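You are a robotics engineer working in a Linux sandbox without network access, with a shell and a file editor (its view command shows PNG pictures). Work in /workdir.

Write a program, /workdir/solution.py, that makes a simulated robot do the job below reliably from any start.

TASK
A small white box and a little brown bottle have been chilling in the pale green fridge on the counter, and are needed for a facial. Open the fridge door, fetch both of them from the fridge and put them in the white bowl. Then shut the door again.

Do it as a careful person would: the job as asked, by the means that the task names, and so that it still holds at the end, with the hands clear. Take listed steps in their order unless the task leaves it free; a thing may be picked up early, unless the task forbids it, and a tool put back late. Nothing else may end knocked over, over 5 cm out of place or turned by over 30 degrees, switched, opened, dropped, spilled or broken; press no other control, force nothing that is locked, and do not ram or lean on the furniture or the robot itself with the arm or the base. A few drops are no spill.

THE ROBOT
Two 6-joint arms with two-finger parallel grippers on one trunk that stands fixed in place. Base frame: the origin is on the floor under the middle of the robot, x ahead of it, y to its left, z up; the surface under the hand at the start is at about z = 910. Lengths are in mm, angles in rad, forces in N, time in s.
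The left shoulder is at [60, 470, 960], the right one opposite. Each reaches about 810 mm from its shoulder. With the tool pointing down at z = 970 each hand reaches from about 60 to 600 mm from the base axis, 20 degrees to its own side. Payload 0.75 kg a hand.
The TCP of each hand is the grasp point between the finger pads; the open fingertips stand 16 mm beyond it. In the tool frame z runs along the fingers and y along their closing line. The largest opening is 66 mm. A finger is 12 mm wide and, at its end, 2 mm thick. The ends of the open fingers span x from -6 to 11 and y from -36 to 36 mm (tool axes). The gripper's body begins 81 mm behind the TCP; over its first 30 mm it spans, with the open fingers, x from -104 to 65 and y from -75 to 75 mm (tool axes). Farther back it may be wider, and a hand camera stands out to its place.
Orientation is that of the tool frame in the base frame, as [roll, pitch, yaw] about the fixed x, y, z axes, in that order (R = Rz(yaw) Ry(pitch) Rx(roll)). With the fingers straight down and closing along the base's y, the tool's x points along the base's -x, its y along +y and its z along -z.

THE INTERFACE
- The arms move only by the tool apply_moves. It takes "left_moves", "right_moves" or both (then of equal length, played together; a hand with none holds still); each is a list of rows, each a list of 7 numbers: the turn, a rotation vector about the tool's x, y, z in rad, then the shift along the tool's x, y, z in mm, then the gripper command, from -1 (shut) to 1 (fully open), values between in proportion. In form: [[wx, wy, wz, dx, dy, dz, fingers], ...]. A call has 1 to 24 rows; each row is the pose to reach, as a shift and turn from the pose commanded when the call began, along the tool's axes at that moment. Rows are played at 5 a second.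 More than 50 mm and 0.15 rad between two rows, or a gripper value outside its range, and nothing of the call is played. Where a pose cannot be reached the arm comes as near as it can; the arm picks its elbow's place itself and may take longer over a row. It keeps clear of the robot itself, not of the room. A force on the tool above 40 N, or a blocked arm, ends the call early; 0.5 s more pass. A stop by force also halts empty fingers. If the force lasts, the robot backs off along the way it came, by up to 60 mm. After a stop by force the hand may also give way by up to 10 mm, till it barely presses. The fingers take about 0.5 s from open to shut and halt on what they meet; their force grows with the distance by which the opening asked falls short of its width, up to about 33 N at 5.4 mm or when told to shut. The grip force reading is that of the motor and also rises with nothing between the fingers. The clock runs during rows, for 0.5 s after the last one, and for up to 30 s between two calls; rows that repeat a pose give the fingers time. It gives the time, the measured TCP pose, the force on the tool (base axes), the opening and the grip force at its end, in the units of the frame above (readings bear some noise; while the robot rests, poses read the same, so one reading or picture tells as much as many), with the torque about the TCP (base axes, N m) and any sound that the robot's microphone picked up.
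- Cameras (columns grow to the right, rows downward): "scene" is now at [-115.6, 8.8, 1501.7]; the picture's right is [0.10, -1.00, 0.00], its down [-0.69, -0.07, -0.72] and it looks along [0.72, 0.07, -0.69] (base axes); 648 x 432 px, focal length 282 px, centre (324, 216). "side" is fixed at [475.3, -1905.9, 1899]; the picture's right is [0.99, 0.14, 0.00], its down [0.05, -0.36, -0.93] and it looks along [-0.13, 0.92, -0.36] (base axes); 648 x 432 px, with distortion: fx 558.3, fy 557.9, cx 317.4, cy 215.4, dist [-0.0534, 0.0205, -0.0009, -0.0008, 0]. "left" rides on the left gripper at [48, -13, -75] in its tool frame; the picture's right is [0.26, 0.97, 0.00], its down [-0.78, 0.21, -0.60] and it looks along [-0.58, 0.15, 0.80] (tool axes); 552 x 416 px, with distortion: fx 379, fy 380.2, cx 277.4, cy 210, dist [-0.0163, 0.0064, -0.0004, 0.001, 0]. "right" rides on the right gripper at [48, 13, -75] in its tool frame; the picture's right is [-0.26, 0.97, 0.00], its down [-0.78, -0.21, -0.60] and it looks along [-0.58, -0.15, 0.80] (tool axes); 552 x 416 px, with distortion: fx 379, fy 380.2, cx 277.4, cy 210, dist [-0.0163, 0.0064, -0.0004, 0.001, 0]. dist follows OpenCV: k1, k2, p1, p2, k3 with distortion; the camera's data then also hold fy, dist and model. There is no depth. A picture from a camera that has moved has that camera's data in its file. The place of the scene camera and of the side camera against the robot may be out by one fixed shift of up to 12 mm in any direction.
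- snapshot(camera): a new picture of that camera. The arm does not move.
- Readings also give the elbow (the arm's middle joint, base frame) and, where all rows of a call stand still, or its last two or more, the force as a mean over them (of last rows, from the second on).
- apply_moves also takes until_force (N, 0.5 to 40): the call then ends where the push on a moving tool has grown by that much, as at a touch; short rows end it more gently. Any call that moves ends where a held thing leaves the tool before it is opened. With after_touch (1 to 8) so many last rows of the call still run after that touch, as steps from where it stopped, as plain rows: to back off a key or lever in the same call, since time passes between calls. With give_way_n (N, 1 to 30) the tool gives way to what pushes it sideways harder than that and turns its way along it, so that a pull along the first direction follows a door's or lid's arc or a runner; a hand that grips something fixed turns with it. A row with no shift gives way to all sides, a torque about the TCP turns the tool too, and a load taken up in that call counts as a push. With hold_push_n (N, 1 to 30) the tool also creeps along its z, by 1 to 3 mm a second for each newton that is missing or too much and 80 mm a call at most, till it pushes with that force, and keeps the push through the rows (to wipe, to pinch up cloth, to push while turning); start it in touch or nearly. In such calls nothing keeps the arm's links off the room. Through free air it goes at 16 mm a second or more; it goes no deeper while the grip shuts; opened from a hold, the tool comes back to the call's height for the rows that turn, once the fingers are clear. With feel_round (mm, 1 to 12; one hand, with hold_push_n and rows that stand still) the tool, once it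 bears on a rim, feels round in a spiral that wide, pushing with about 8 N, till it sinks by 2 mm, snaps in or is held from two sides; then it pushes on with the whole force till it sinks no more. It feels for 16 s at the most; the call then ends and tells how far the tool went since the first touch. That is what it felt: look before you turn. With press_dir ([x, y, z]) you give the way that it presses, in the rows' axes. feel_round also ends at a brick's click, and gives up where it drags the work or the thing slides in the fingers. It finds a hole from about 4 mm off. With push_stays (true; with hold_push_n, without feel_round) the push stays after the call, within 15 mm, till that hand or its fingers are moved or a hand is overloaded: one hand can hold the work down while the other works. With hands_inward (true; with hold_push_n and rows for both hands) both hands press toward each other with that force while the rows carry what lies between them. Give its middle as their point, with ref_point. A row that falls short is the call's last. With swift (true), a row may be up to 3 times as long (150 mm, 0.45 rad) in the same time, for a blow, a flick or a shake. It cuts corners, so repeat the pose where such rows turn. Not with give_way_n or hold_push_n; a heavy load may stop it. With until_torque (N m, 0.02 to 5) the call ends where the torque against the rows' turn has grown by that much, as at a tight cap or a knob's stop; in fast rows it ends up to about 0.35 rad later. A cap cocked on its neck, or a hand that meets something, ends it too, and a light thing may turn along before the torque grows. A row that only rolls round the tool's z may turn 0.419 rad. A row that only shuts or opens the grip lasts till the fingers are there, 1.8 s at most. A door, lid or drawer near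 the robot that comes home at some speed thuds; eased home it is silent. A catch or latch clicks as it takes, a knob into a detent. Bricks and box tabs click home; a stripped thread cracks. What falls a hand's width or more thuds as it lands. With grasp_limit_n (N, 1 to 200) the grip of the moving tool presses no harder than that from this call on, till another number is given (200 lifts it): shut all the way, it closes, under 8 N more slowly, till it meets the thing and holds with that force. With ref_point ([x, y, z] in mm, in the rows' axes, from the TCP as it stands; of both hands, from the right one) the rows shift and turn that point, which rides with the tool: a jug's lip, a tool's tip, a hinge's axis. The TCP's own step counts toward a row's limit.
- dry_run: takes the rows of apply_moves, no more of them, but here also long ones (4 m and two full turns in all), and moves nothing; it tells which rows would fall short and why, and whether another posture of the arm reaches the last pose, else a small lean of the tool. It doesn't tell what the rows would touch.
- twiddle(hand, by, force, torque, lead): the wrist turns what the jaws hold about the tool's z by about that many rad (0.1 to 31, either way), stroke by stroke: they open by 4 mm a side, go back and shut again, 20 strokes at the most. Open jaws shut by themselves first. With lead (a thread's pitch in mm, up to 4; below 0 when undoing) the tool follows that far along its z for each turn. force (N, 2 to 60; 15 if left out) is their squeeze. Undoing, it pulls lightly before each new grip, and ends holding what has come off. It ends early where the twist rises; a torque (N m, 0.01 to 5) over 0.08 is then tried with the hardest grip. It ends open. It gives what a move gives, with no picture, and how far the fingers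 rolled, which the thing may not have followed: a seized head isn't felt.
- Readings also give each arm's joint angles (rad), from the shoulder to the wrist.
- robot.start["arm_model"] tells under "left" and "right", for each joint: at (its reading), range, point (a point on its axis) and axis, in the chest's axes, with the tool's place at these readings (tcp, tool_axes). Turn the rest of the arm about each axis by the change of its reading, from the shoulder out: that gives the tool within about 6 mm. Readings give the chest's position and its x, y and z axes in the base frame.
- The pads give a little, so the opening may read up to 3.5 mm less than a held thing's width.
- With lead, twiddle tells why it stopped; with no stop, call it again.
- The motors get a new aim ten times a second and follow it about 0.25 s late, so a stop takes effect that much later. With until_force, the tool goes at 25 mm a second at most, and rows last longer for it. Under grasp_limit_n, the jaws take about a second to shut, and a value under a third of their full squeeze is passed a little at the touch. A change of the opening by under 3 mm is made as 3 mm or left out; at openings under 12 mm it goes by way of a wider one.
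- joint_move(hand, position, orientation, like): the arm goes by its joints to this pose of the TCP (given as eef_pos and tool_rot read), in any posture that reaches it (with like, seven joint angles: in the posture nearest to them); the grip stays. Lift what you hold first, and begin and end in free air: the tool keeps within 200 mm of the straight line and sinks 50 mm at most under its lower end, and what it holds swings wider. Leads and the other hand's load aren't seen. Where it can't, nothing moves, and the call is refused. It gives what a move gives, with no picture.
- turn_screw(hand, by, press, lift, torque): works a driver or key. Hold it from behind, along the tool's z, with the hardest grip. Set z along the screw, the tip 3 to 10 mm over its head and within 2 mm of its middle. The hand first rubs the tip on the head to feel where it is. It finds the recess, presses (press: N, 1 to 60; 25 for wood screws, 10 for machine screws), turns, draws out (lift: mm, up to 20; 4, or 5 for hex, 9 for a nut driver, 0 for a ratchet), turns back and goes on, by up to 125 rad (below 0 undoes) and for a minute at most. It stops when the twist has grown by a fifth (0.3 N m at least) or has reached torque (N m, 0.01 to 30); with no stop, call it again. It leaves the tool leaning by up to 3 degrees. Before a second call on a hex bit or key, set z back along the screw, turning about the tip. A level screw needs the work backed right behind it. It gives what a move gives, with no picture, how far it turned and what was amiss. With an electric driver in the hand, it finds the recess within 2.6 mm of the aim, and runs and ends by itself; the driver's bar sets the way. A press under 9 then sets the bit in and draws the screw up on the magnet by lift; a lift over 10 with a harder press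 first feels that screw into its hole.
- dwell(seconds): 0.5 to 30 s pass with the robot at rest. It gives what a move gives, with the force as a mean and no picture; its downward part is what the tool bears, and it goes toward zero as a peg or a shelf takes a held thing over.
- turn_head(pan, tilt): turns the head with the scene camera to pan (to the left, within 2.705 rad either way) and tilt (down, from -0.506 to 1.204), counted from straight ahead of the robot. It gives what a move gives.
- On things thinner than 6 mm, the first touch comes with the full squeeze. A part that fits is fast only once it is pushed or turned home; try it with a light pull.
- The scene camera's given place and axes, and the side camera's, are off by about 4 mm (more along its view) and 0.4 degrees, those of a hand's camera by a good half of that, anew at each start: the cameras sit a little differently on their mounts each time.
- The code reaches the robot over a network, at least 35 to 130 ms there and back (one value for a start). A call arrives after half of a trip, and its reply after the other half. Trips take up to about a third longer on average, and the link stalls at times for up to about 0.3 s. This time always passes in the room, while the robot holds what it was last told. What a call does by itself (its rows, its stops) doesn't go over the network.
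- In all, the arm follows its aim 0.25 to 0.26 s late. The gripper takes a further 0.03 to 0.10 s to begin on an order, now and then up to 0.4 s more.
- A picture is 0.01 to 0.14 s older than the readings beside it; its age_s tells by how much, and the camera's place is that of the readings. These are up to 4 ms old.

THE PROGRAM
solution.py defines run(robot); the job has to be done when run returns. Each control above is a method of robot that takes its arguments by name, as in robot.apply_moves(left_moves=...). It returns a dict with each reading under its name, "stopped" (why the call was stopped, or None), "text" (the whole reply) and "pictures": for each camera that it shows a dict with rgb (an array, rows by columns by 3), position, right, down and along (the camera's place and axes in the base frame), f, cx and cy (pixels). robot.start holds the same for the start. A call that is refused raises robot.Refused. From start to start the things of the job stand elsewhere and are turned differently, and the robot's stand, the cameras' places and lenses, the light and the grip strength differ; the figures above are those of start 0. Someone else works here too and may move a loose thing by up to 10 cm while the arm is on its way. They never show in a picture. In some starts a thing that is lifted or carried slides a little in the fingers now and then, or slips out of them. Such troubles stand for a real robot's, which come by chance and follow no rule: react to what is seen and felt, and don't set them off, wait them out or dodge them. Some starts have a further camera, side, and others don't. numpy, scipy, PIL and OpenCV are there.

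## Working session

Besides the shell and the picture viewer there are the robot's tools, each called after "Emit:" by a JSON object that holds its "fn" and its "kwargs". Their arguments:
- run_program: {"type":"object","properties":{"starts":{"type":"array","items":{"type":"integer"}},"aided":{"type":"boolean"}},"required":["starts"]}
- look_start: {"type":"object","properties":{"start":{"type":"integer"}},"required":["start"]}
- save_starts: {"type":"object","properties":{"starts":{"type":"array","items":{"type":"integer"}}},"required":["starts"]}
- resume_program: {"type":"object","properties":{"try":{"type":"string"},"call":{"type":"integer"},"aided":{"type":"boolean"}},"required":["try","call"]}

Start 0 reads:
time_s: 0.0
left_eef_pos: [300.7, 470.4, 1157.8]
left_tool_rot: [-3.14, -0.007, 3.139]
left_contact_force: [0.4, 0.1, -0.7]
left_moment: [0.03, 0.05, 0.04]
left_grip_width: 66.0
left_finger_force: 0.1
left_joint angles: [-0.002, -0.335, 0.0, 1.585, 0.002, 1.899, -0.003]
left_elbow: [16.9, 470.1, 1263.0]
right_eef_pos: [263.6, -121.2, 1181.7]
right_tool_rot: [-3.133, -0.005, -3.14]
right_contact_force: [-1.6, -1.7, -2.3]
right_moment: [0.08, -0.01, 0.01]
right_grip_width: 66.0
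right_finger_force: 0.1
right_joint angles: [1.042, 0.311, 0.0, 0.719, 0.0, 2.121, 1.04]
right_elbow: [135.2, -342.1, 1227.0]
chest position: [-0.1, -0.0, 960.0]
chest axes: [[1.0, 0.0, 0.0], [0.0, 1.0, 0.0], [0.0, 0.0, 1.0]]
head pan, tilt: [0.096, 0.764]
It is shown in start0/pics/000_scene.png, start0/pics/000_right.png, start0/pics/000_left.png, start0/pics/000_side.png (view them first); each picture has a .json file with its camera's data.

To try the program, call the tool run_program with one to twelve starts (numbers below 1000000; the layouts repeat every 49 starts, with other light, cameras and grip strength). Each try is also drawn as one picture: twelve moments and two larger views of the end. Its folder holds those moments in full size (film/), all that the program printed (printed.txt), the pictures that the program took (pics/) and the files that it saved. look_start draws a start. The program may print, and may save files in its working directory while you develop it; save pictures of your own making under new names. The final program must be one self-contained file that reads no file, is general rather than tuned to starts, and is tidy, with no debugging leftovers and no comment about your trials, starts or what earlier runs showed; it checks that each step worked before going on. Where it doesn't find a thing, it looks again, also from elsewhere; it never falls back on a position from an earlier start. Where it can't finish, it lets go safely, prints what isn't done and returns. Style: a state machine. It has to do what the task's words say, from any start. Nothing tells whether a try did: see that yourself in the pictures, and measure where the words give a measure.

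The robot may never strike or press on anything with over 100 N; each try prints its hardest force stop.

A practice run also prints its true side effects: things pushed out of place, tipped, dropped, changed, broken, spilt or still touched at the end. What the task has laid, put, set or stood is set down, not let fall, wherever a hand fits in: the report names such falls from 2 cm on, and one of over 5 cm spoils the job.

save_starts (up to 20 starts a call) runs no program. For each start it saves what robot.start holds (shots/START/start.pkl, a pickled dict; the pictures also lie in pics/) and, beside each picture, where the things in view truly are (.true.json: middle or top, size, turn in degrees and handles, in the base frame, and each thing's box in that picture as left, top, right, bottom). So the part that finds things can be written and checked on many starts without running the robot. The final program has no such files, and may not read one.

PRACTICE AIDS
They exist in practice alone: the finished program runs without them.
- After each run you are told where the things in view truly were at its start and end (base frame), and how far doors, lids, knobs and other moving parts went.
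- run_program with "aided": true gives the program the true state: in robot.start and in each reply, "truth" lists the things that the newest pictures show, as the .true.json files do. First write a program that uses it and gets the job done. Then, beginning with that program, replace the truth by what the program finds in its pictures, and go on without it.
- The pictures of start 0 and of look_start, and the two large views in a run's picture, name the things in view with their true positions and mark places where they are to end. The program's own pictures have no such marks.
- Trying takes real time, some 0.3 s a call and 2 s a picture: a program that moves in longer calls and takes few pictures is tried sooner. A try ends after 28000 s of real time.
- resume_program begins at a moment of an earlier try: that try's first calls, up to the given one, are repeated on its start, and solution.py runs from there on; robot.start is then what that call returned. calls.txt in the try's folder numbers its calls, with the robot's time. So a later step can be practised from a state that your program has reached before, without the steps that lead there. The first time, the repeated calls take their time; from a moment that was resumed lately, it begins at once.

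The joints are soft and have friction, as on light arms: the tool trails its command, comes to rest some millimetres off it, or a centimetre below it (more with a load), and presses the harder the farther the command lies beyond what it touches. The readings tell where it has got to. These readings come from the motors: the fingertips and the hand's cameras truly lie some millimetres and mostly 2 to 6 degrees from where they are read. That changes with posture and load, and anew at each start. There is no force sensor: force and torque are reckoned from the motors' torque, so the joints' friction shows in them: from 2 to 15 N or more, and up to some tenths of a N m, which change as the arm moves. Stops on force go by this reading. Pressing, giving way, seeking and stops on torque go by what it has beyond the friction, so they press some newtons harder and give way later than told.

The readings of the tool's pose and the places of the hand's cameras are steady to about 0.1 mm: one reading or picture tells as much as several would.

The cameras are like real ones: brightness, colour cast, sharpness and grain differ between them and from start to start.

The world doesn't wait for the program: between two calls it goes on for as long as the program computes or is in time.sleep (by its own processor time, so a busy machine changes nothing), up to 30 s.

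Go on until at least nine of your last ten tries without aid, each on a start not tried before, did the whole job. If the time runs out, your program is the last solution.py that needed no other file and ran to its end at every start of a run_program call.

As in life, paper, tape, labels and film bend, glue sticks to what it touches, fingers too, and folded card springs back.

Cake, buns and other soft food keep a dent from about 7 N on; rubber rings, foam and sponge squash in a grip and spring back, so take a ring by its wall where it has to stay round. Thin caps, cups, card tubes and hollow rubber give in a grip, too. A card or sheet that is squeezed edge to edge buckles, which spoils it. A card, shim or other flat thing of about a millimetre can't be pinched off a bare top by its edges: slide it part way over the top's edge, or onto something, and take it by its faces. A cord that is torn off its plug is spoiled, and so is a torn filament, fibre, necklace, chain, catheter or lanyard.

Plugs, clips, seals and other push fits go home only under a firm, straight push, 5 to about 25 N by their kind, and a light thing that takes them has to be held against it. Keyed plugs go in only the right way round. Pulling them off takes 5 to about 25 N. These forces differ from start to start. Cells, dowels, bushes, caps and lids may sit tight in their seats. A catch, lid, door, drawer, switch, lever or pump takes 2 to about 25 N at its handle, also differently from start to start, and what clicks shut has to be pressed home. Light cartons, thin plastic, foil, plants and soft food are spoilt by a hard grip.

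```bash
cd /workdir; ls -laR . | head -50; cat start0/pics/*.json; nproc; free -g; python3 -V; pip list 2>/dev/null
```

```text
.:
total 16
drwxr-xr-x  4 agent agent 4096 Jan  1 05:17 .
drwxr-xr-x 22 root  root  4096 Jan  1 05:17 ..
drwxr-xr-x  2 agent agent 4096 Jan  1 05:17 pics
drwxr-xr-x  3 agent agent 4096 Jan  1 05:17 start0

./pics:
total 8
drwxr-xr-x 2 agent agent 4096 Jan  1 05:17 .
drwxr-xr-x 4 agent agent 4096 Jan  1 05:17 ..

./start0:
total 12
drwxr-xr-x 3 agent agent 4096 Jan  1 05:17 .
drwxr-xr-x 4 agent agent 4096 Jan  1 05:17 ..
drwxr-xr-x 2 agent agent 4096 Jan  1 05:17 pics

./start0/pics:
total 1348
drwxr-xr-x 2 agent agent   4096 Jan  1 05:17 .
drwxr-xr-x 3 agent agent   4096 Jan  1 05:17 ..
-rw-r--r-- 1 agent agent    274 Jan  1  1970 000_left.json
-rw-r--r-- 1 agent agent 277736 Jan  1  1970 000_left.png
-rw-r--r-- 1 agent agent    275 Jan  1  1970 000_right.json
-rw-r--r-- 1 agent agent 263115 Jan  1  1970 000_right.png
-rw-r--r-- 1 agent agent    193 Jan  1  1970 000_scene.json
-rw-r--r-- 1 agent agent 412996 Jan  1  1970 000_scene.png
-rw-r--r-- 1 agent agent    276 Jan  1  1970 000_side.json
-rw-r--r-- 1 agent agent 395327 Jan  1  1970 000_side.png
{"position": [252.8, 457.3, 1233.4], "right": [-0.2533, 0.9674, -0.0006], "down": [0.7802, 0.2047, 0.5911], "along": [0.5719, 0.1493, -0.8066], "f": 379.0, "cx": 277.4, "cy": 210.0, "fy": 380.2, "dist": [-0.0163, 0.0064, -0.0004, 0.001, 0], "model": "radial", "age_s": 0.02}{"position": [215.6, -108.7, 1257.2], "right": [0.2555, 0.9667, -0.01], "down": [0.7782, -0.1996, 0.5956], "along": [0.5737, -0.1599, -0.8033], "f": 379.0, "cx": 277.4, "cy": 210.0, "fy": 380.2, "dist": [-0.0163, 0.0064, -0.0004, 0.001, 0], "model": "radial", "age_s": 0.035}{"position": [-115.6, 8.8, 1501.7], "right": [0.0956, -0.9954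, 0.0], "down": [-0.6884, -0.0661, -0.7223], "along": [0.719, 0.0691, -0.6916], "f": 282.5, "cx": 324.0, "cy": 216.0, "age_s": 0.04}{"position": [475.3, -1905.9, 1899.0], "right": [0.9901, 0.1407, 0.0], "down": [0.0512, -0.3606, -0.9313], "along": [-0.131, 0.9221, -0.3642], "f": 558.3, "cx": 317.4, "cy": 215.4, "fy": 557.9, "dist": [-0.0534, 0.0205, -0.0009, -0.0008, 0], "model": "radial", "age_s": 0.088}2
               total        used        free      shared  buff/cache   available
Mem:               3           0           3           0           0           3
Swap:              0           0           0
Python 3.13.15
```

View /workdir/start0/pics/000_scene.png

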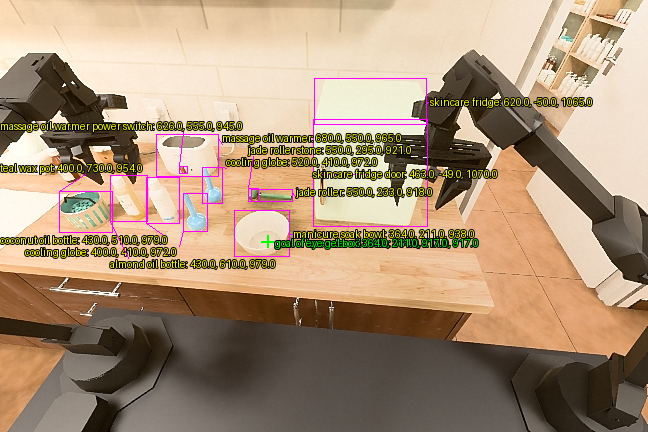

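View /workdir/start0/pics/000_right.png

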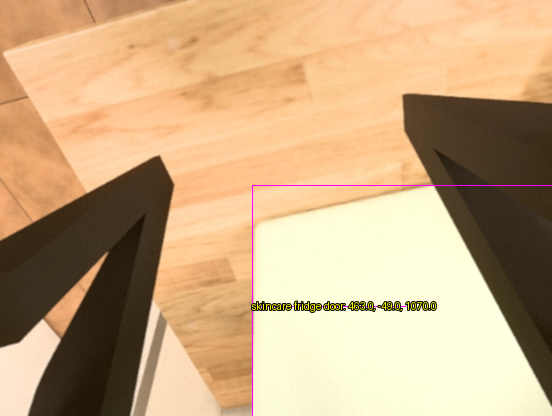

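View /workdir/start0/pics/000_left.png

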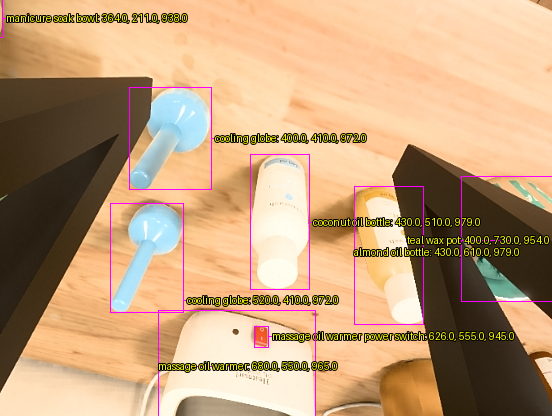

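View /workdir/start0/pics/000_side.png

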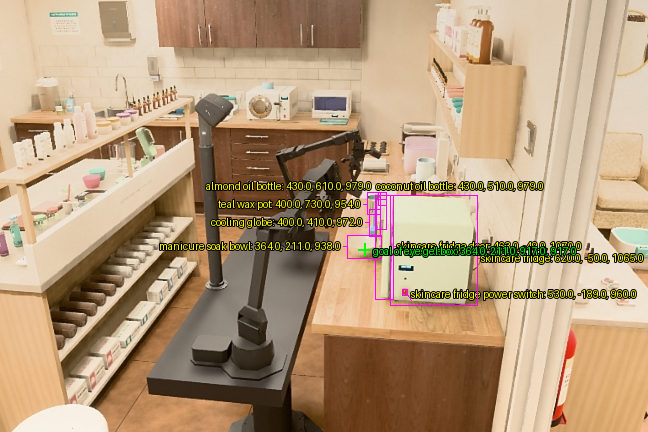

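Emit:
{"fn": "save_starts", "kwargs": {"starts": [0,1,2,3,4,5,6,7,8,9,10,11,12,13,14,15,16,17,18,19]}}

```text
shots/0: start.pkl, pics/000_scene.true.json, pics/000_right.true.json, pics/000_left.true.json, pics/000_side.true.json
shots/1: start.pkl, pics/000_scene.true.json, pics/000_right.true.json, pics/000_left.true.json, pics/000_side.true.json
shots/2: start.pkl, pics/000_scene.true.json, pics/000_right.true.json, pics/000_left.true.json
shots/3: start.pkl, pics/000_scene.true.json, pics/000_right.true.json, pics/000_left.true.json, pics/000_side.true.json
shots/4: start.pkl, pics/000_scene.true.json, pics/000_right.true.json, pics/000_left.true.json
shots/5: start.pkl, pics/000_scene.true.json, pics/000_right.true.json, pics/000_left.true.json, pics/000_side.true.json
shots/6: start.pkl, pics/000_scene.true.json, pics/000_right.true.json, pics/000_left.true.json, pics/000_side.true.json
shots/7: start.pkl, pics/000_scene.true.json, pics/000_right.true.json, pics/000_left.true.json
shots/8: start.pkl, pics/000_scene.true.json, pics/000_right.true.json, pics/000_left.true.json
shots/9: start.pkl, pics/000_scene.true.json, pics/000_right.true.json, pics/000_left.true.json
shots/10: start.pkl, pics/000_scene.true.json, pics/000_right.true.json, pics/000_left.true.json
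shots/11: start.pkl, pics/000_scene.true.json, pics/000_right.true.json, pics/000_left.true.json
shots/12: start.pkl, pics/000_scene.true.json, pics/000_right.true.json, pics/000_left.true.json, pics/000_side.true.json
shots/13: start.pkl, pics/000_scene.true.json, pics/000_right.true.json, pics/000_left.true.json
shots/14: start.pkl, pics/000_scene.true.json, pics/000_right.true.json, pics/000_left.true.json
shots/15: start.pkl, pics/000_scene.true.json, pics/000_right.true.json, pics/000_left.true.json, pics/000_side.true.json
shots/16: start.pkl, pics/000_scene.true.json, pics/000_right.true.json, pics/000_left.true.json, pics/000_side.true.json
shots/17: start.pkl, pics/000_scene.true.json, pics/000_right.true.json, pics/000_left.true.json, pics/000_side.true.json
shots/18: start.pkl, pics/000_scene.true.json, pics/000_right.true.json, pics/000_left.true.json
shots/19: start.pkl, pics/000_scene.true.json, pics/000_right.true.json, pics/000_left.true.json
```

```bash
cd /workdir; python3 -c "
import numpy, scipy, cv2, PIL
print(numpy.__version__, scipy.__version__, cv2.__version__, PIL.__version__)
try:
    import matplotlib; print(matplotlib.__version__)
except Exception as e: print(e)
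"; ls -R shots | head -30
```

```text
2.3.5 1.16.1 4.12.0 12.3.0
No module named 'matplotlib'
shots:
0
1
10
11
12
13
14
15
16
17
18
19
2
3
4
5
6
7
8
9

shots/0:
pics
start.pkl

shots/0/pics:
000_left.json
000_left.png
000_left.true.json
```

```bash
cd /workdir; cat shots/0/pics/000_scene.true.json; echo; cat shots/0/pics/000_side.true.json; echo; python3 -c "
import pickle
d=pickle.load(open('shots/0/start.pkl','rb'))
for k,v in d.items():
    if k=='pictures':
        for c,p in v.items(): print(c,{a:(b if a!='rgb' else b.shape) for a,b in p.items()})
    else: print(k,':',v)
"
```

```text
{"time_s": 0.0, "things": [{"name": "skincare fridge door", "centre": [463.0, -49.0, 1070.0], "handles": [[422.0, 60.0, 1065.0]], "moves": "turns", "axis": [0.0, 0.0, 1.0], "pivot": [450.0, -182.0, 910.0], "now": 0.0, "shut_open": [0.0, 115.0], "box": [313, 119, 427, 226]}, {"name": "manicure soak bowl", "centre": [364.0, 211.0, 938.0], "size": [140.0, 133.0, 56.0], "yaw": 3.0, "tilt": 0, "foot_top_z": [910.0, 966.0], "box": [234, 210, 289, 256]}, {"name": "coconut oil bottle", "centre": [430.0, 510.0, 979.0], "size": [44.0, 42.0, 139.0], "yaw": -90.0, "tilt": 0, "foot_top_z": [910.0, 1049.0], "box": [146, 177, 179, 223]}, {"name": "cooling globe", "centre": [400.0, 410.0, 972.0], "size": [48.0, 46.0, 125.0], "yaw": 90.0, "tilt": 0, "foot_top_z": [910.0, 1035.0], "box": [183, 193, 207, 231]}, {"name": "almond oil bottle", "centre": [430.0, 610.0, 979.0], "size": [44.0, 42.0, 139.0], "yaw": -90.0, "tilt": 0, "foot_top_z": [910.0, 1049.0], "box": [110, 175, 147, 221]}, {"name": "cooling globe", "centre": [520.0, 410.0, 972.0], "size": [48.0, 46.0, 125.0], "yaw": 90.0, "tilt": 0, "foot_top_z": [910.0, 1035.0], "box": [202, 167, 222, 203]}, {"name": "teal wax pot", "centre": [400.0, 730.0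, 954.0], "size": [100.0, 98.0, 88.0], "yaw": 90.0, "tilt": 0, "foot_top_z": [910.0, 998.0], "handles": [[400.0, 730.0, 994.0]], "box": [59, 191, 112, 232]}, {"name": "skincare fridge power switch", "centre": [530.0, -189.0, 960.0], "handles": [[530.0, -190.0, 950.0]], "moves": "turns", "axis": [-1.0, 0.0, 0.0], "pivot": [530.0, -188.0, 960.0], "now": -10.0, "shut_open": [-10.0, 10.0]}, {"name": "jade roller stone", "centre": [550.0, 295.0, 921.0], "moves": "turns", "axis": [-1.0, 0.0, 0.0], "pivot": [550.0, 295.0, 921.0], "now": 1.6, "shut_open": [0.0, 360.0], "box": [248, 188, 258, 201]}, {"name": "massage oil warmer power switch", "centre": [626.0, 555.0, 945.0], "handles": [[625.0, 555.0, 935.0]], "moves": "turns", "axis": [0.0, 1.0, 0.0], "pivot": [627.0, 555.0, 945.0], "now": -10.0, "shut_open": [-10.0, 10.0], "box": [179, 166, 187, 173]}, {"name": "skincare fridge", "centre": [620.0, -50.0, 1065.0], "size": [270.0, 280.0, 310.0], "yaw": -90.0, "tilt": 0, "foot_top_z": [910.0, 1220.0], "box": [314, 78, 426, 124]}, {"name": "jade roller", "centre": [550.0, 233.0, 918.0], "size": [56.0, 125.0, 14.0], "yaw": 180.0, "tilt": 1, "foot_top_z": [910.0, 927.0], "box": [251, 189, 292, 201]}, {"name": "massage oil warmer", "centre": [680.0, 550.0, 965.0], "size": [170.0, 100.0, 110.0], "yaw": -90.0, "tilt": 0, "foot_top_z": [910.0, 1020.0], "box": [156, 134, 218, 176]}]}
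{"time_s": 0.0, "things": [{"name": "skincare fridge door", "centre": [463.0, -49.0, 1070.0], "handles": [[422.0, 60.0, 1065.0]], "moves": "turns", "axis": [0.0, 0.0, 1.0], "pivot": [450.0, -182.0, 910.0], "now": 0.0, "shut_open": [0.0, 115.0], "box": [375, 195, 393, 299]}, {"name": "manicure soak bowl", "centre": [364.0, 211.0, 938.0], "size": [140.0, 133.0, 56.0], "yaw": 3.0, "tilt": 0, "foot_top_z": [910.0, 966.0], "box": [347, 235, 381, 258]}, {"name": "coconut oil bottle", "centre": [430.0, 510.0, 979.0], "size": [44.0, 42.0, 139.0], "yaw": -90.0, "tilt": 0, "foot_top_z": [910.0, 1049.0], "box": [376, 199, 386, 229]}, {"name": "cooling globe", "centre": [400.0, 410.0, 972.0], "size": [48.0, 46.0, 125.0], "yaw": 90.0, "tilt": 0, "foot_top_z": [910.0, 1035.0], "box": [369, 209, 380, 236]}, {"name": "almond oil bottle", "centre": [430.0, 610.0, 979.0], "size": [44.0, 42.0, 139.0], "yaw": -90.0, "tilt": 0, "foot_top_z": [910.0, 1049.0], "box": [378, 192, 386, 205]}, {"name": "cooling globe", "centre": [520.0, 410.0, 972.0], "size": [48.0, 46.0, 125.0], "yaw": 90.0, "tilt": 0, "foot_top_z": [910.0, 1035.0]}, {"name": "teal wax pot", "centre": [400.0, 730.0, 954.0], "size": [100.0, 98.0, 88.0], "yaw": 90.0, "tilt": 0, "foot_top_z": [910.0, 998.0], "handles": [[400.0, 730.0, 994.0]], "box": [367, 192, 380, 214]}, {"name": "skincare fridge power switch", "centre": [530.0, -189.0, 960.0], "handles": [[530.0, -190.0, 950.0]], "moves": "turns", "axis": [-1.0, 0.0, 0.0], "pivot": [530.0, -188.0, 960.0], "now": -10.0, "shut_open": [-10.0, 10.0], "box": [402, 289, 407, 295]}, {"name": "jade roller stone", "centre": [550.0, 295.0, 921.0], "moves": "turns", "axis": [-1.0, 0.0, 0.0], "pivot": [550.0, 295.0, 921.0], "now": 1.6, "shut_open": [0.0, 360.0]}, {"name": "massage oil warmer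 power switch", "centre": [626.0, 555.0, 945.0], "handles": [[625.0, 555.0, 935.0]], "moves": "turns", "axis": [0.0, 1.0, 0.0], "pivot": [627.0, 555.0, 945.0], "now": -10.0, "shut_open": [-10.0, 10.0]}, {"name": "skincare fridge", "centre": [620.0, -50.0, 1065.0], "size": [270.0, 280.0, 310.0], "yaw": -90.0, "tilt": 0, "foot_top_z": [910.0, 1220.0], "box": [390, 195, 477, 305]}, {"name": "jade roller", "centre": [550.0, 233.0, 918.0], "size": [56.0, 125.0, 14.0], "yaw": 180.0, "tilt": 1, "foot_top_z": [910.0, 927.0]}, {"name": "massage oil warmer", "centre": [680.0, 550.0, 965.0], "size": [170.0, 100.0, 110.0], "yaw": -90.0, "tilt": 0, "foot_top_z": [910.0, 1020.0]}]}
stopped : None
text : time_s: 0.0
left_eef_pos: [300.7, 470.4, 1157.8]
left_tool_rot: [-3.14, -0.007, 3.139]
left_contact_force: [0.4, 0.1, -0.7]
left_moment: [0.03, 0.05, 0.04]
left_grip_width: 66.0
left_finger_force: 0.1
left_joint angles: [-0.002, -0.335, 0.0, 1.585, 0.002, 1.899, -0.003]
left_elbow: [16.9, 470.1, 1263.0]
right_eef_pos: [263.6, -121.2, 1181.7]
right_tool_rot: [-3.133, -0.005, -3.14]
right_contact_force: [-1.6, -1.7, -2.3]
right_moment: [0.08, -0.01, 0.01]
right_grip_width: 66.0
right_finger_force: 0.1
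right_joint angles: [1.042, 0.311, 0.0, 0.719, 0.0, 2.121, 1.04]
right_elbow: [135.2, -342.1, 1227.0]
chest position: [-0.1, -0.0, 960.0]
chest axes: [[1.0, 0.0, 0.0], [0.0, 1.0, 0.0], [0.0, 0.0, 1.0]]
head pan, tilt: [0.096, 0.764]
time_s : 0.0
left_eef_pos : [300.7, 470.4, 1157.8]
left_tool_rot : [-3.14, -0.007, 3.139]
left_contact_force : [0.4, 0.1, -0.7]
left_moment : [0.03, 0.05, 0.04]
left_grip_width : 66.0
left_finger_force : 0.1
left_joint angles : [-0.002, -0.335, 0.0, 1.585, 0.002, 1.899, -0.003]
left_elbow : [16.9, 470.1, 1263.0]
right_eef_pos : [263.6, -121.2, 1181.7]
right_tool_rot : [-3.133, -0.005, -3.14]
right_contact_force : [-1.6, -1.7, -2.3]
right_moment : [0.08, -0.01, 0.01]
right_grip_width : 66.0
right_finger_force : 0.1
right_joint angles : [1.042, 0.311, 0.0, 0.719, 0.0, 2.121, 1.04]
right_elbow : [135.2, -342.1, 1227.0]
chest position : [-0.1, -0.0, 960.0]
chest axes : [[1.0, 0.0, 0.0], [0.0, 1.0, 0.0], [0.0, 0.0, 1.0]]
head pan, tilt : [0.096, 0.764]
scene {'position': array([-115.6,    8.8, 1501.7]), 'right': array([ 0.0956, -0.9954,  0.    ]), 'down': array([-0.6884, -0.0661, -0.7223]), 'along': array([ 0.719 ,  0.0691, -0.6916]), 'f': 282.5, 'cx': 324.0, 'cy': 216.0, 'age_s': 0.04, 'rgb': (432, 648, 3)}
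right {'position': array([ 215.6, -108.7, 1257.2]), 'right': array([ 0.2555,  0.9667, -0.01  ]), 'down': array([ 0.7782, -0.1996,  0.5956]), 'along': array([ 0.5737, -0.1599, -0.8033]), 'f': 379.0, 'cx': 277.4, 'cy': 210.0, 'fy': 380.2, 'dist': array([-0.0163,  0.0064, -0.0004,  0.001 ,  0.    ]), 'model': 'radial', 'age_s': 0.035, 'rgb': (416, 552, 3)}
left {'position': array([ 252.8,  457.3, 1233.4]), 'right': array([-2.533e-01,  9.674e-01, -6.000e-04]), 'down': array([0.7802, 0.2047, 0.5911]), 'along': array([ 0.5719,  0.1493, -0.8066]), 'f': 379.0, 'cx': 277.4, 'cy': 210.0, 'fy': 380.2, 'dist': array([-0.0163,  0.0064, -0.0004,  0.001 ,  0.    ]), 'model': 'radial', 'age_s': 0.02, 'rgb': (416, 552, 3)}
side {'position': array([  475.3, -1905.9,  1899. ]), 'right': array([0.9901, 0.1407, 0.    ]), 'down': array([ 0.0512, -0.3606, -0.9313]), 'along': array([-0.131 ,  0.9221, -0.3642]), 'f': 558.3, 'cx': 317.4, 'cy': 215.4, 'fy': 557.9, 'dist': array([-0.0534,  0.0205, -0.0009, -0.0008,  0.    ]), 'model': 'radial', 'age_s': 0.088, 'rgb': (432, 648, 3)}
arm_model : {'left': {'at': [-0.00227, -0.33545, 0.0, 1.58511, 0.0014, 1.89962, -0.00419], 'range': [[-3.05433, 3.05433], [-1.81514, 1.22173], [0.0, 0.0], [0.03491, 3.10669], [-3.05433, 3.05433], [-1.8326, 2.19911], [-3.05433, 3.05433]], 'point': [[60.0, 470.0, -48.0], [60.0, 470.0, 0.0], [60.0, 470.0, 0.0], [17.5, 469.9, 302.9], [207.3, 470.3, 366.0], [302.1, 470.5, 397.6], [301.3, 470.4, 292.8]], 'axis': [[0.0, 0.0, -1.0], [-0.0022, 1.0, 0.0], [0.0, 0.0, 0.0], [-0.0022, 1.0, 0.0], [-0.9489, -0.0021, -0.3156], [-0.0018, 1.0, -0.0013], [0.0078, 0.0013, 1.0]], 'slides': [False, False, False, False, False, False, False], 'tcp': [300.7, 470.3, 197.8], 'tool_axes': [[-1.0, 0.0016, 0.007], [0.0016, 1.0, -0.0014], [-0.007, -0.0013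, -1.0]]}, 'right': {'at': [1.04249, 0.31119, 0.0, 0.71995, 0.00017, 2.12058, 1.04039], 'range': [[-3.05433, 3.05433], [-1.81514, 1.22173], [0.0, 0.0], [0.03491, 3.10669], [-3.05433, 3.05433], [-1.8326, 2.19911], [-3.05433, 3.05433]], 'point': [[60.0, -470.0, -48.1], [60.0, -470.0, 0.0], [60.0, -470.0, 0.0], [134.9, -341.7, 267.4], [221.4, -193.5, 370.1], [264.6, -119.5, 421.5], [264.1, -120.4, 316.8]], 'axis': [[0.0, 0.0, 1.0], [-0.8636, 0.5041, 0.0], [0.0, 0.0, 0.0], [-0.8636, 0.5041, 0.0], [0.4325, 0.7409, 0.5139], [-0.8637, 0.504, 0.0002], [-0.0053, -0.0086, -0.9999]], 'slides': [False, False, False, False, False, False, False], 'tcp': [263.6, -121.2, 221.8], 'tool_axes': [[-1.0, -0.0014, 0.0045], [-0.0015, 1.0, -0.0086], [-0.0045, -0.0086, -1.0]]}}
```

Emit:
{"fn": "save_starts", "kwargs": {"starts": [20,21,22,23,24,25,26,27,28,29]}}

```text
shots/20: start.pkl, pics/000_scene.true.json, pics/000_right.true.json, pics/000_left.true.json
shots/21: start.pkl, pics/000_scene.true.json, pics/000_right.true.json, pics/000_left.true.json, pics/000_side.true.json
shots/22: start.pkl, pics/000_scene.true.json, pics/000_right.true.json, pics/000_left.true.json
shots/23: start.pkl, pics/000_scene.true.json, pics/000_right.true.json, pics/000_left.true.json, pics/000_side.true.json
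shots/24: start.pkl, pics/000_scene.true.json, pics/000_right.true.json, pics/000_left.true.json, pics/000_side.true.json
shots/25: start.pkl, pics/000_scene.true.json, pics/000_right.true.json, pics/000_left.true.json
shots/26: start.pkl, pics/000_scene.true.json, pics/000_right.true.json, pics/000_left.true.json, pics/000_side.true.json
shots/27: start.pkl, pics/000_scene.true.json, pics/000_right.true.json, pics/000_left.true.json
shots/28: start.pkl, pics/000_scene.true.json, pics/000_right.true.json, pics/000_left.true.json
shots/29: start.pkl, pics/000_scene.true.json, pics/000_right.true.json, pics/000_left.true.json
```

Emit:
{"fn": "save_starts", "kwargs": {"starts": [30,31,32,33,34,35,36,37,38,39,40,41,42,43,44,45,46,47,48]}}

```text
shots/30: start.pkl, pics/000_scene.true.json, pics/000_right.true.json, pics/000_left.true.json, pics/000_side.true.json
shots/31: start.pkl, pics/000_scene.true.json, pics/000_right.true.json, pics/000_left.true.json, pics/000_side.true.json
shots/32: start.pkl, pics/000_scene.true.json, pics/000_right.true.json, pics/000_left.true.json, pics/000_side.true.json
shots/33: start.pkl, pics/000_scene.true.json, pics/000_right.true.json, pics/000_left.true.json, pics/000_side.true.json
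shots/34: start.pkl, pics/000_scene.true.json, pics/000_right.true.json, pics/000_left.true.json
shots/35: start.pkl, pics/000_scene.true.json, pics/000_right.true.json, pics/000_left.true.json, pics/000_side.true.json
shots/36: start.pkl, pics/000_scene.true.json, pics/000_right.true.json, pics/000_left.true.json, pics/000_side.true.json
shots/37: start.pkl, pics/000_scene.true.json, pics/000_right.true.json, pics/000_left.true.json
shots/38: start.pkl, pics/000_scene.true.json, pics/000_right.true.json, pics/000_left.true.json, pics/000_side.true.json
shots/39: start.pkl, pics/000_scene.true.json, pics/000_right.true.json, pics/000_left.true.json
shots/40: start.pkl, pics/000_scene.true.json, pics/000_right.true.json, pics/000_left.true.json, pics/000_side.true.json
shots/41: start.pkl, pics/000_scene.true.json, pics/000_right.true.json, pics/000_left.true.json, pics/000_side.true.json
shots/42: start.pkl, pics/000_scene.true.json, pics/000_right.true.json, pics/000_left.true.json, pics/000_side.true.json
shots/43: start.pkl, pics/000_scene.true.json, pics/000_right.true.json, pics/000_left.true.json
shots/44: start.pkl, pics/000_scene.true.json, pics/000_right.true.json, pics/000_left.true.json
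shots/45: start.pkl, pics/000_scene.true.json, pics/000_right.true.json, pics/000_left.true.json, pics/000_side.true.json
shots/46: start.pkl, pics/000_scene.true.json, pics/000_right.true.json, pics/000_left.true.json, pics/000_side.true.json
shots/47: start.pkl, pics/000_scene.true.json, pics/000_right.true.json, pics/000_left.true.json
shots/48: start.pkl, pics/000_scene.true.json, pics/000_right.true.json, pics/000_left.true.json
```

```bash
cd /workdir; cat > summ.py <<'E'
import json,pickle,glob,numpy as np
for s in range(49):
    try: d=pickle.load(open(f'shots/{s}/start.pkl','rb'))
    except: continue
    t={x['name']:x for x in json.load(open(f'shots/{s}/pics/000_scene.true.json'))['things']}
    f=t.get('skincare fridge',{});dr=t.get('skincare fridge door',{});b=t.get('manicure soak bowl',{})
    print(s,'fr',f.get('centre'),f.get('yaw'),f.get('size'),'piv',dr.get('pivot'),'h',dr.get('handles'),dr.get('axis')[2],'bowl',b.get('centre'),b.get('size'),'chest',d['chest position'][2],'cam',d['pictures']['scene']['position'],d['pictures']['scene']['f'])
E
python3 summ.py
```

```text
0 fr [620.0, -50.0, 1065.0] -90.0 [270.0, 280.0, 310.0] piv [450.0, -182.0, 910.0] h [[422.0, 60.0, 1065.0]] 1.0 bowl [364.0, 211.0, 938.0] [140.0, 133.0, 56.0] chest 960.0 cam [-115.6    8.8 1501.7] 282.5
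1 fr None None None piv [500.0, -132.0, 910.0] h [[472.0, 110.0, 1065.0]] 1.0 bowl [487.0, 298.0, 938.0] [140.0, 133.0, 56.0] chest 959.8 cam [-111.5   24.9 1515.7] 266.8
2 fr [620.0, -50.0, 1065.0] -90.0 [270.0, 280.0, 310.0] piv [450.0, -182.0, 910.0] h [[422.0, 60.0, 1065.0]] 1.0 bowl [403.0, 282.0, 938.0] [140.0, 133.0, 56.0] chest 959.9 cam [-108.1   11.7 1518.1] 314.8
3 fr [620.0, -50.0, 1065.0] -90.0 [270.0, 280.0, 310.0] piv [450.0, -182.0, 910.0] h [[422.0, 60.0, 1065.0]] 1.0 bowl [388.0, 195.0, 938.0] [140.0, 133.0, 56.0] chest 960.1 cam [-1.0770e+02 -4.0000e-01  1.5173e+03] 327.8
4 fr [670.0, 50.0, 1065.0] -90.0 [270.0, 280.0, 310.0] piv [500.0, -82.0, 910.0] h [[472.0, 160.0, 1065.0]] 1.0 bowl [412.0, 376.0, 938.0] [140.0, 133.0, 56.0] chest 960.1 cam [-110.2   22.7 1517.5] 287.5
5 fr [620.0, -50.0, 1065.0] -90.0 [270.0, 280.0, 310.0] piv [450.0, -182.0, 910.0] h [[422.0, 60.0, 1065.0]] 1.0 bowl [414.0, 183.0, 938.0] [140.0, 133.0, 56.0] chest 960.2 cam [-114.5   -5.6 1502.9] 336.2
6 fr [620.0, -50.0, 1065.0] -90.0 [270.0, 280.0, 310.0] piv [450.0, -182.0, 910.0] h [[422.0, 60.0, 1065.0]] 1.0 bowl [347.0, 194.0, 938.0] [140.0, 133.0, 56.0] chest 959.9 cam [-112.   -15.3 1510.1] 288.8
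7 fr [620.0, -50.0, 1065.0] -90.0 [270.0, 280.0, 310.0] piv [450.0, -182.0, 910.0] h [[422.0, 60.0, 1065.0]] 1.0 bowl [341.0, 279.0, 938.0] [140.0, 133.0, 56.0] chest 960.0 cam [-115.5  -11.1 1502.3] 255.3
8 fr None None None piv [550.0, -82.0, 910.0] h [[522.0, 160.0, 1065.0]] 1.0 bowl [520.0, 339.0, 938.0] [140.0, 133.0, 56.0] chest 960.0 cam [-113.8   10.8 1505.1] 242.9
9 fr [670.0, 0.0, 1065.0] -90.0 [270.0, 280.0, 310.0] piv [500.0, -132.0, 910.0] h [[472.0, 110.0, 1065.0]] 1.0 bowl [367.0, 246.0, 938.0] [140.0, 133.0, 56.0] chest 959.9 cam [-112.2  -14.7 1509.5] 246.4
10 fr [620.0, -150.0, 1065.0] -90.0 [270.0, 280.0, 310.0] piv [450.0, -282.0, 910.0] h [[422.0, -40.0, 1065.0]] 1.0 bowl [345.0, 131.0, 938.0] [140.0, 133.0, 56.0] chest 960.0 cam [-116.3   -9.3 1500.4] 330.4
11 fr None None None piv [450.0, -182.0, 910.0] h [[422.0, 60.0, 1065.0]] 1.0 bowl [343.0, 292.0, 938.0] [140.0, 133.0, 56.0] chest 960.1 cam [-113.3   18.4 1508.6] 253.5
12 fr [620.0, -50.0, 1065.0] -90.0 [270.0, 280.0, 310.0] piv [450.0, -182.0, 910.0] h [[422.0, 60.0, 1065.0]] 1.0 bowl [350.0, 212.0, 938.0] [140.0, 133.0, 56.0] chest 960.0 cam [-111.8    9.9 1508.9] 250.5
13 fr [620.0, -50.0, 1065.0] -90.0 [270.0, 280.0, 310.0] piv [450.0, -182.0, 910.0] h [[422.0, 60.0, 1065.0]] 1.0 bowl [349.0, 223.0, 938.0] [140.0, 133.0, 56.0] chest 959.9 cam [-111.7    6.8 1508.6] 270.0
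14 fr [670.0, -50.0, 1065.0] -90.0 [270.0, 280.0, 310.0] piv [500.0, -182.0, 910.0] h [[472.0, 60.0, 1065.0]] 1.0 bowl [420.0, 167.0, 938.0] [140.0, 133.0, 56.0] chest 960.0 cam [-119.    -7.3 1495.9] 259.3
15 fr [670.0, -50.0, 1065.0] -90.0 [270.0, 280.0, 310.0] piv [500.0, -182.0, 910.0] h [[472.0, 60.0, 1065.0]] 1.0 bowl [378.0, 132.0, 938.0] [140.0, 133.0, 56.0] chest 960.0 cam [-108.3    2.8 1515.8] 300.2
16 fr [670.0, 0.0, 1065.0] -90.0 [270.0, 280.0, 310.0] piv [500.0, -132.0, 910.0] h [[472.0, 110.0, 1065.0]] 1.0 bowl [454.0, 329.0, 938.0] [140.0, 133.0, 56.0] chest 960.0 cam [-111.6   -3.5 1508.4] 272.8
17 fr None None None piv [550.0, -132.0, 910.0] h [[522.0, 110.0, 1065.0]] 1.0 bowl [404.0, 213.0, 938.0] [140.0, 133.0, 56.0] chest 960.0 cam [-105.8    4.3 1523.1] 276.3
18 fr [670.0, 0.0, 1065.0] -90.0 [270.0, 280.0, 310.0] piv [500.0, -132.0, 910.0] h [[472.0, 110.0, 1065.0]] 1.0 bowl [384.0, 222.0, 938.0] [140.0, 133.0, 56.0] chest 960.0 cam [-1.1380e+02 -1.1000e+00  1.5041e+03] 266.4
19 fr [620.0, 50.0, 1065.0] -90.0 [270.0, 280.0, 310.0] piv [450.0, -82.0, 910.0] h [[422.0, 160.0, 1065.0]] 1.0 bowl [385.0, 372.0, 938.0] [140.0, 133.0, 56.0] chest 960.0 cam [-117.    19.8 1502.2] 263.8
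20 fr None None None piv [500.0, -132.0, 910.0] h [[472.0, 110.0, 1065.0]] 1.0 bowl [365.0, 318.0, 938.0] [140.0, 133.0, 56.0] chest 960.0 cam [-115.2    6.1 1501.8] 270.0
21 fr None None None piv [450.0, -182.0, 910.0] h [[422.0, 60.0, 1065.0]] 1.0 bowl [428.0, 245.0, 938.0] [140.0, 133.0, 56.0] chest 959.8 cam [-109.    10.8 1515.7] 282.3
22 fr [620.0, -50.0, 1065.0] -90.0 [270.0, 280.0, 310.0] piv [450.0, -182.0, 910.0] h [[422.0, 60.0, 1065.0]] 1.0 bowl [308.0, 172.0, 938.0] [140.0, 133.0, 56.0] chest 960.0 cam [-118.2   -6.  1497.1] 331.5
23 fr None None None piv [550.0, -132.0, 910.0] h [[522.0, 110.0, 1065.0]] 1.0 bowl [403.0, 257.0, 938.0] [140.0, 133.0, 56.0] chest 960.0 cam [-107.    -6.  1519.8] 295.4
24 fr [620.0, -50.0, 1065.0] -90.0 [270.0, 280.0, 310.0] piv [450.0, -182.0, 910.0] h [[422.0, 60.0, 1065.0]] 1.0 bowl [318.0, 172.0, 938.0] [140.0, 133.0, 56.0] chest 960.0 cam [-119.3    3.4 1495.1] 288.0
25 fr None None None piv [500.0, -132.0, 910.0] h [[472.0, 110.0, 1065.0]] 1.0 bowl [438.0, 317.0, 938.0] [140.0, 133.0, 56.0] chest 960.1 cam [-107.    21.9 1526.9] 249.5
26 fr None None None piv [550.0, -82.0, 910.0] h [[522.0, 160.0, 1065.0]] 1.0 bowl [487.0, 214.0, 938.0] [140.0, 133.0, 56.0] chest 960.2 cam [-107.7    6.1 1517.8] 260.5
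27 fr [620.0, -50.0, 1065.0] -90.0 [270.0, 280.0, 310.0] piv [450.0, -182.0, 910.0] h [[422.0, 60.0, 1065.0]] 1.0 bowl [376.0, 226.0, 938.0] [140.0, 133.0, 56.0] chest 960.0 cam [-118.9   -3.2 1495.7] 289.4
28 fr [620.0, -50.0, 1065.0] -90.0 [270.0, 280.0, 310.0] piv [450.0, -182.0, 910.0] h [[422.0, 60.0, 1065.0]] 1.0 bowl [296.0, 196.0, 938.0] [140.0, 133.0, 56.0] chest 959.9 cam [-1.1080e+02 -9.0000e-01  1.5099e+03] 303.2
29 fr [670.0, -100.0, 1065.0] -90.0 [270.0, 280.0, 310.0] piv [500.0, -232.0, 910.0] h [[472.0, 10.0, 1065.0]] 1.0 bowl [405.0, 193.0, 938.0] [140.0, 133.0, 56.0] chest 960.0 cam [-115.6  -21.8 1505.5] 280.2
30 fr [620.0, -50.0, 1065.0] -90.0 [270.0, 280.0, 310.0] piv [450.0, -182.0, 910.0] h [[422.0, 60.0, 1065.0]] 1.0 bowl [323.0, 245.0, 938.0] [140.0, 133.0, 56.0] chest 960.1 cam [-110.    15.2 1514.5] 309.6
31 fr None None None piv [500.0, -132.0, 910.0] h [[472.0, 110.0, 1065.0]] 1.0 bowl [405.0, 261.0, 938.0] [140.0, 133.0, 56.0] chest 960.0 cam [-1.128e+02 -1.100e+00  1.506e+03] 252.7
32 fr [620.0, -50.0, 1065.0] -90.0 [270.0, 280.0, 310.0] piv [450.0, -182.0, 910.0] h [[422.0, 60.0, 1065.0]] 1.0 bowl [382.0, 193.0, 938.0] [140.0, 133.0, 56.0] chest 960.1 cam [-111.4   -5.8 1509.1] 335.8
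33 fr [670.0, 0.0, 1065.0] -90.0 [270.0, 280.0, 310.0] piv [500.0, -132.0, 910.0] h [[472.0, 110.0, 1065.0]] 1.0 bowl [375.0, 282.0, 938.0] [140.0, 133.0, 56.0] chest 960.1 cam [-109.7   16.8 1516. ] 263.4
34 fr [620.0, -50.0, 1065.0] -90.0 [270.0, 280.0, 310.0] piv [450.0, -182.0, 910.0] h [[422.0, 60.0, 1065.0]] 1.0 bowl [346.0, 208.0, 938.0] [140.0, 133.0, 56.0] chest 960.0 cam [-118.2   12.8 1498.2] 315.6
35 fr [620.0, -50.0, 1065.0] -90.0 [270.0, 280.0, 310.0] piv [450.0, -182.0, 910.0] h [[422.0, 60.0, 1065.0]] 1.0 bowl [361.0, 287.0, 938.0] [140.0, 133.0, 56.0] chest 960.2 cam [-113.1    7.2 1505.8] 294.3
36 fr None None None piv [550.0, -82.0, 910.0] h [[522.0, 160.0, 1065.0]] 1.0 bowl [464.0, 318.0, 938.0] [140.0, 133.0, 56.0] chest 959.9 cam [-110.2   25.8 1519.5] 273.4
37 fr [620.0, -50.0, 1065.0] -90.0 [270.0, 280.0, 310.0] piv [450.0, -182.0, 910.0] h [[422.0, 60.0, 1065.0]] 1.0 bowl [350.0, 259.0, 938.0] [140.0, 133.0, 56.0] chest 960.1 cam [-114.8   15.1 1504.6] 252.5
38 fr [670.0, 0.0, 1065.0] -90.0 [270.0, 280.0, 310.0] piv [500.0, -132.0, 910.0] h [[472.0, 110.0, 1065.0]] 1.0 bowl [487.0, 308.0, 938.0] [140.0, 133.0, 56.0] chest 960.0 cam [-107.6  -11.9 1519.6] 242.3
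39 fr None None None piv [550.0, -132.0, 910.0] h [[522.0, 110.0, 1065.0]] 1.0 bowl [410.0, 309.0, 938.0] [140.0, 133.0, 56.0] chest 960.0 cam [-1.155e+02  1.400e+00  1.501e+03] 306.7
40 fr None None None piv [550.0, -82.0, 910.0] h [[522.0, 160.0, 1065.0]] 1.0 bowl [482.0, 227.0, 938.0] [140.0, 133.0, 56.0] chest 960.0 cam [-107.6   12.  1519.5] 280.1
41 fr [620.0, -50.0, 1065.0] -90.0 [270.0, 280.0, 310.0] piv [450.0, -182.0, 910.0] h [[422.0, 60.0, 1065.0]] 1.0 bowl [300.0, 212.0, 938.0] [140.0, 133.0, 56.0] chest 960.0 cam [-118.5   -4.8 1496.4] 287.4
42 fr [620.0, -50.0, 1065.0] -90.0 [270.0, 280.0, 310.0] piv [450.0, -182.0, 910.0] h [[422.0, 60.0, 1065.0]] 1.0 bowl [329.0, 162.0, 938.0] [140.0, 133.0, 56.0] chest 960.0 cam [-110.6   17.3 1514. ] 243.0
43 fr [620.0, -50.0, 1065.0] -90.0 [270.0, 280.0, 310.0] piv [450.0, -182.0, 910.0] h [[422.0, 60.0, 1065.0]] 1.0 bowl [340.0, 258.0, 938.0] [140.0, 133.0, 56.0] chest 959.8 cam [-110.2    2.5 1511.5] 314.3
44 fr [670.0, -100.0, 1065.0] -90.0 [270.0, 280.0, 310.0] piv [500.0, -232.0, 910.0] h [[472.0, 10.0, 1065.0]] 1.0 bowl [376.0, 141.0, 938.0] [140.0, 133.0, 56.0] chest 960.0 cam [-115.7    3.6 1500.8] 250.1
45 fr [620.0, -50.0, 1065.0] -90.0 [270.0, 280.0, 310.0] piv [450.0, -182.0, 910.0] h [[422.0, 60.0, 1065.0]] 1.0 bowl [336.0, 200.0, 938.0] [140.0, 133.0, 56.0] chest 959.9 cam [-110.6   -7.7 1511. ] 282.8
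46 fr [620.0, -50.0, 1065.0] -90.0 [270.0, 280.0, 310.0] piv [450.0, -182.0, 910.0] h [[422.0, 60.0, 1065.0]] 1.0 bowl [429.0, 246.0, 938.0] [140.0, 133.0, 56.0] chest 960.1 cam [-107.4   14.9 1521.1] 278.4
47 fr [670.0, 0.0, 1065.0] -90.0 [270.0, 280.0, 310.0] piv [500.0, -132.0, 910.0] h [[472.0, 110.0, 1065.0]] 1.0 bowl [381.0, 234.0, 938.0] [140.0, 133.0, 56.0] chest 959.9 cam [-109.1   20.3 1519.3] 259.0
48 fr None None None piv [550.0, -82.0, 910.0] h [[522.0, 160.0, 1065.0]] 1.0 bowl [463.0, 212.0, 938.0] [140.0, 133.0, 56.0] chest 959.9 cam [-107.9   28.2 1529.1] 254.7
```

```bash
cd /workdir; cat > mont.py <<'E'
import sys,cv2,numpy as np
def mont(files,out,cols=3,scale=1.0,labels=None):
    ims=[]
    for i,f in enumerate(files):
        im=cv2.imread(f) if isinstance(f,str) else f
        im=cv2.resize(im,None,fx=scale,fy=scale,interpolation=cv2.INTER_AREA if scale<1 else cv2.INTER_CUBIC)
        l=labels[i] if labels else (f[-40:] if isinstance(f,str) else str(i))
        cv2.putText(im,l,(3,14),0,0.45,(0,0,255),1)
        ims.append(im)
    h=max(i.shape[0] for i in ims);w=max(i.shape[1] for i in ims)
    rows=(len(ims)+cols-1)//cols
    M=np.zeros((rows*h,cols*w,3),np.uint8)
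    for k,im in enumerate(ims):
        r,c=divmod(k,cols);M[r*h:r*h+im.shape[0],c*w:c*w+im.shape[1]]=im
    cv2.imwrite(out,M)
if __name__=='__main__':
    mont(sys.argv[4:],sys.argv[1],int(sys.argv[2]),float(sys.argv[3]))
E
python3 mont.py m.png 3 1 shots/{0,1,4,10,15,26,28,40,44}/pics/000_scene.png; python3 - <<'E'
import cv2
im=cv2.imread('/workdir/shots/0/pics/000_side.png')
cv2.imwrite('/workdir/m2.png',cv2.resize(im[90:400,150:530],None,fx=3,fy=3,interpolation=cv2.INTER_CUBIC))
E
```

```text
(no output)
```

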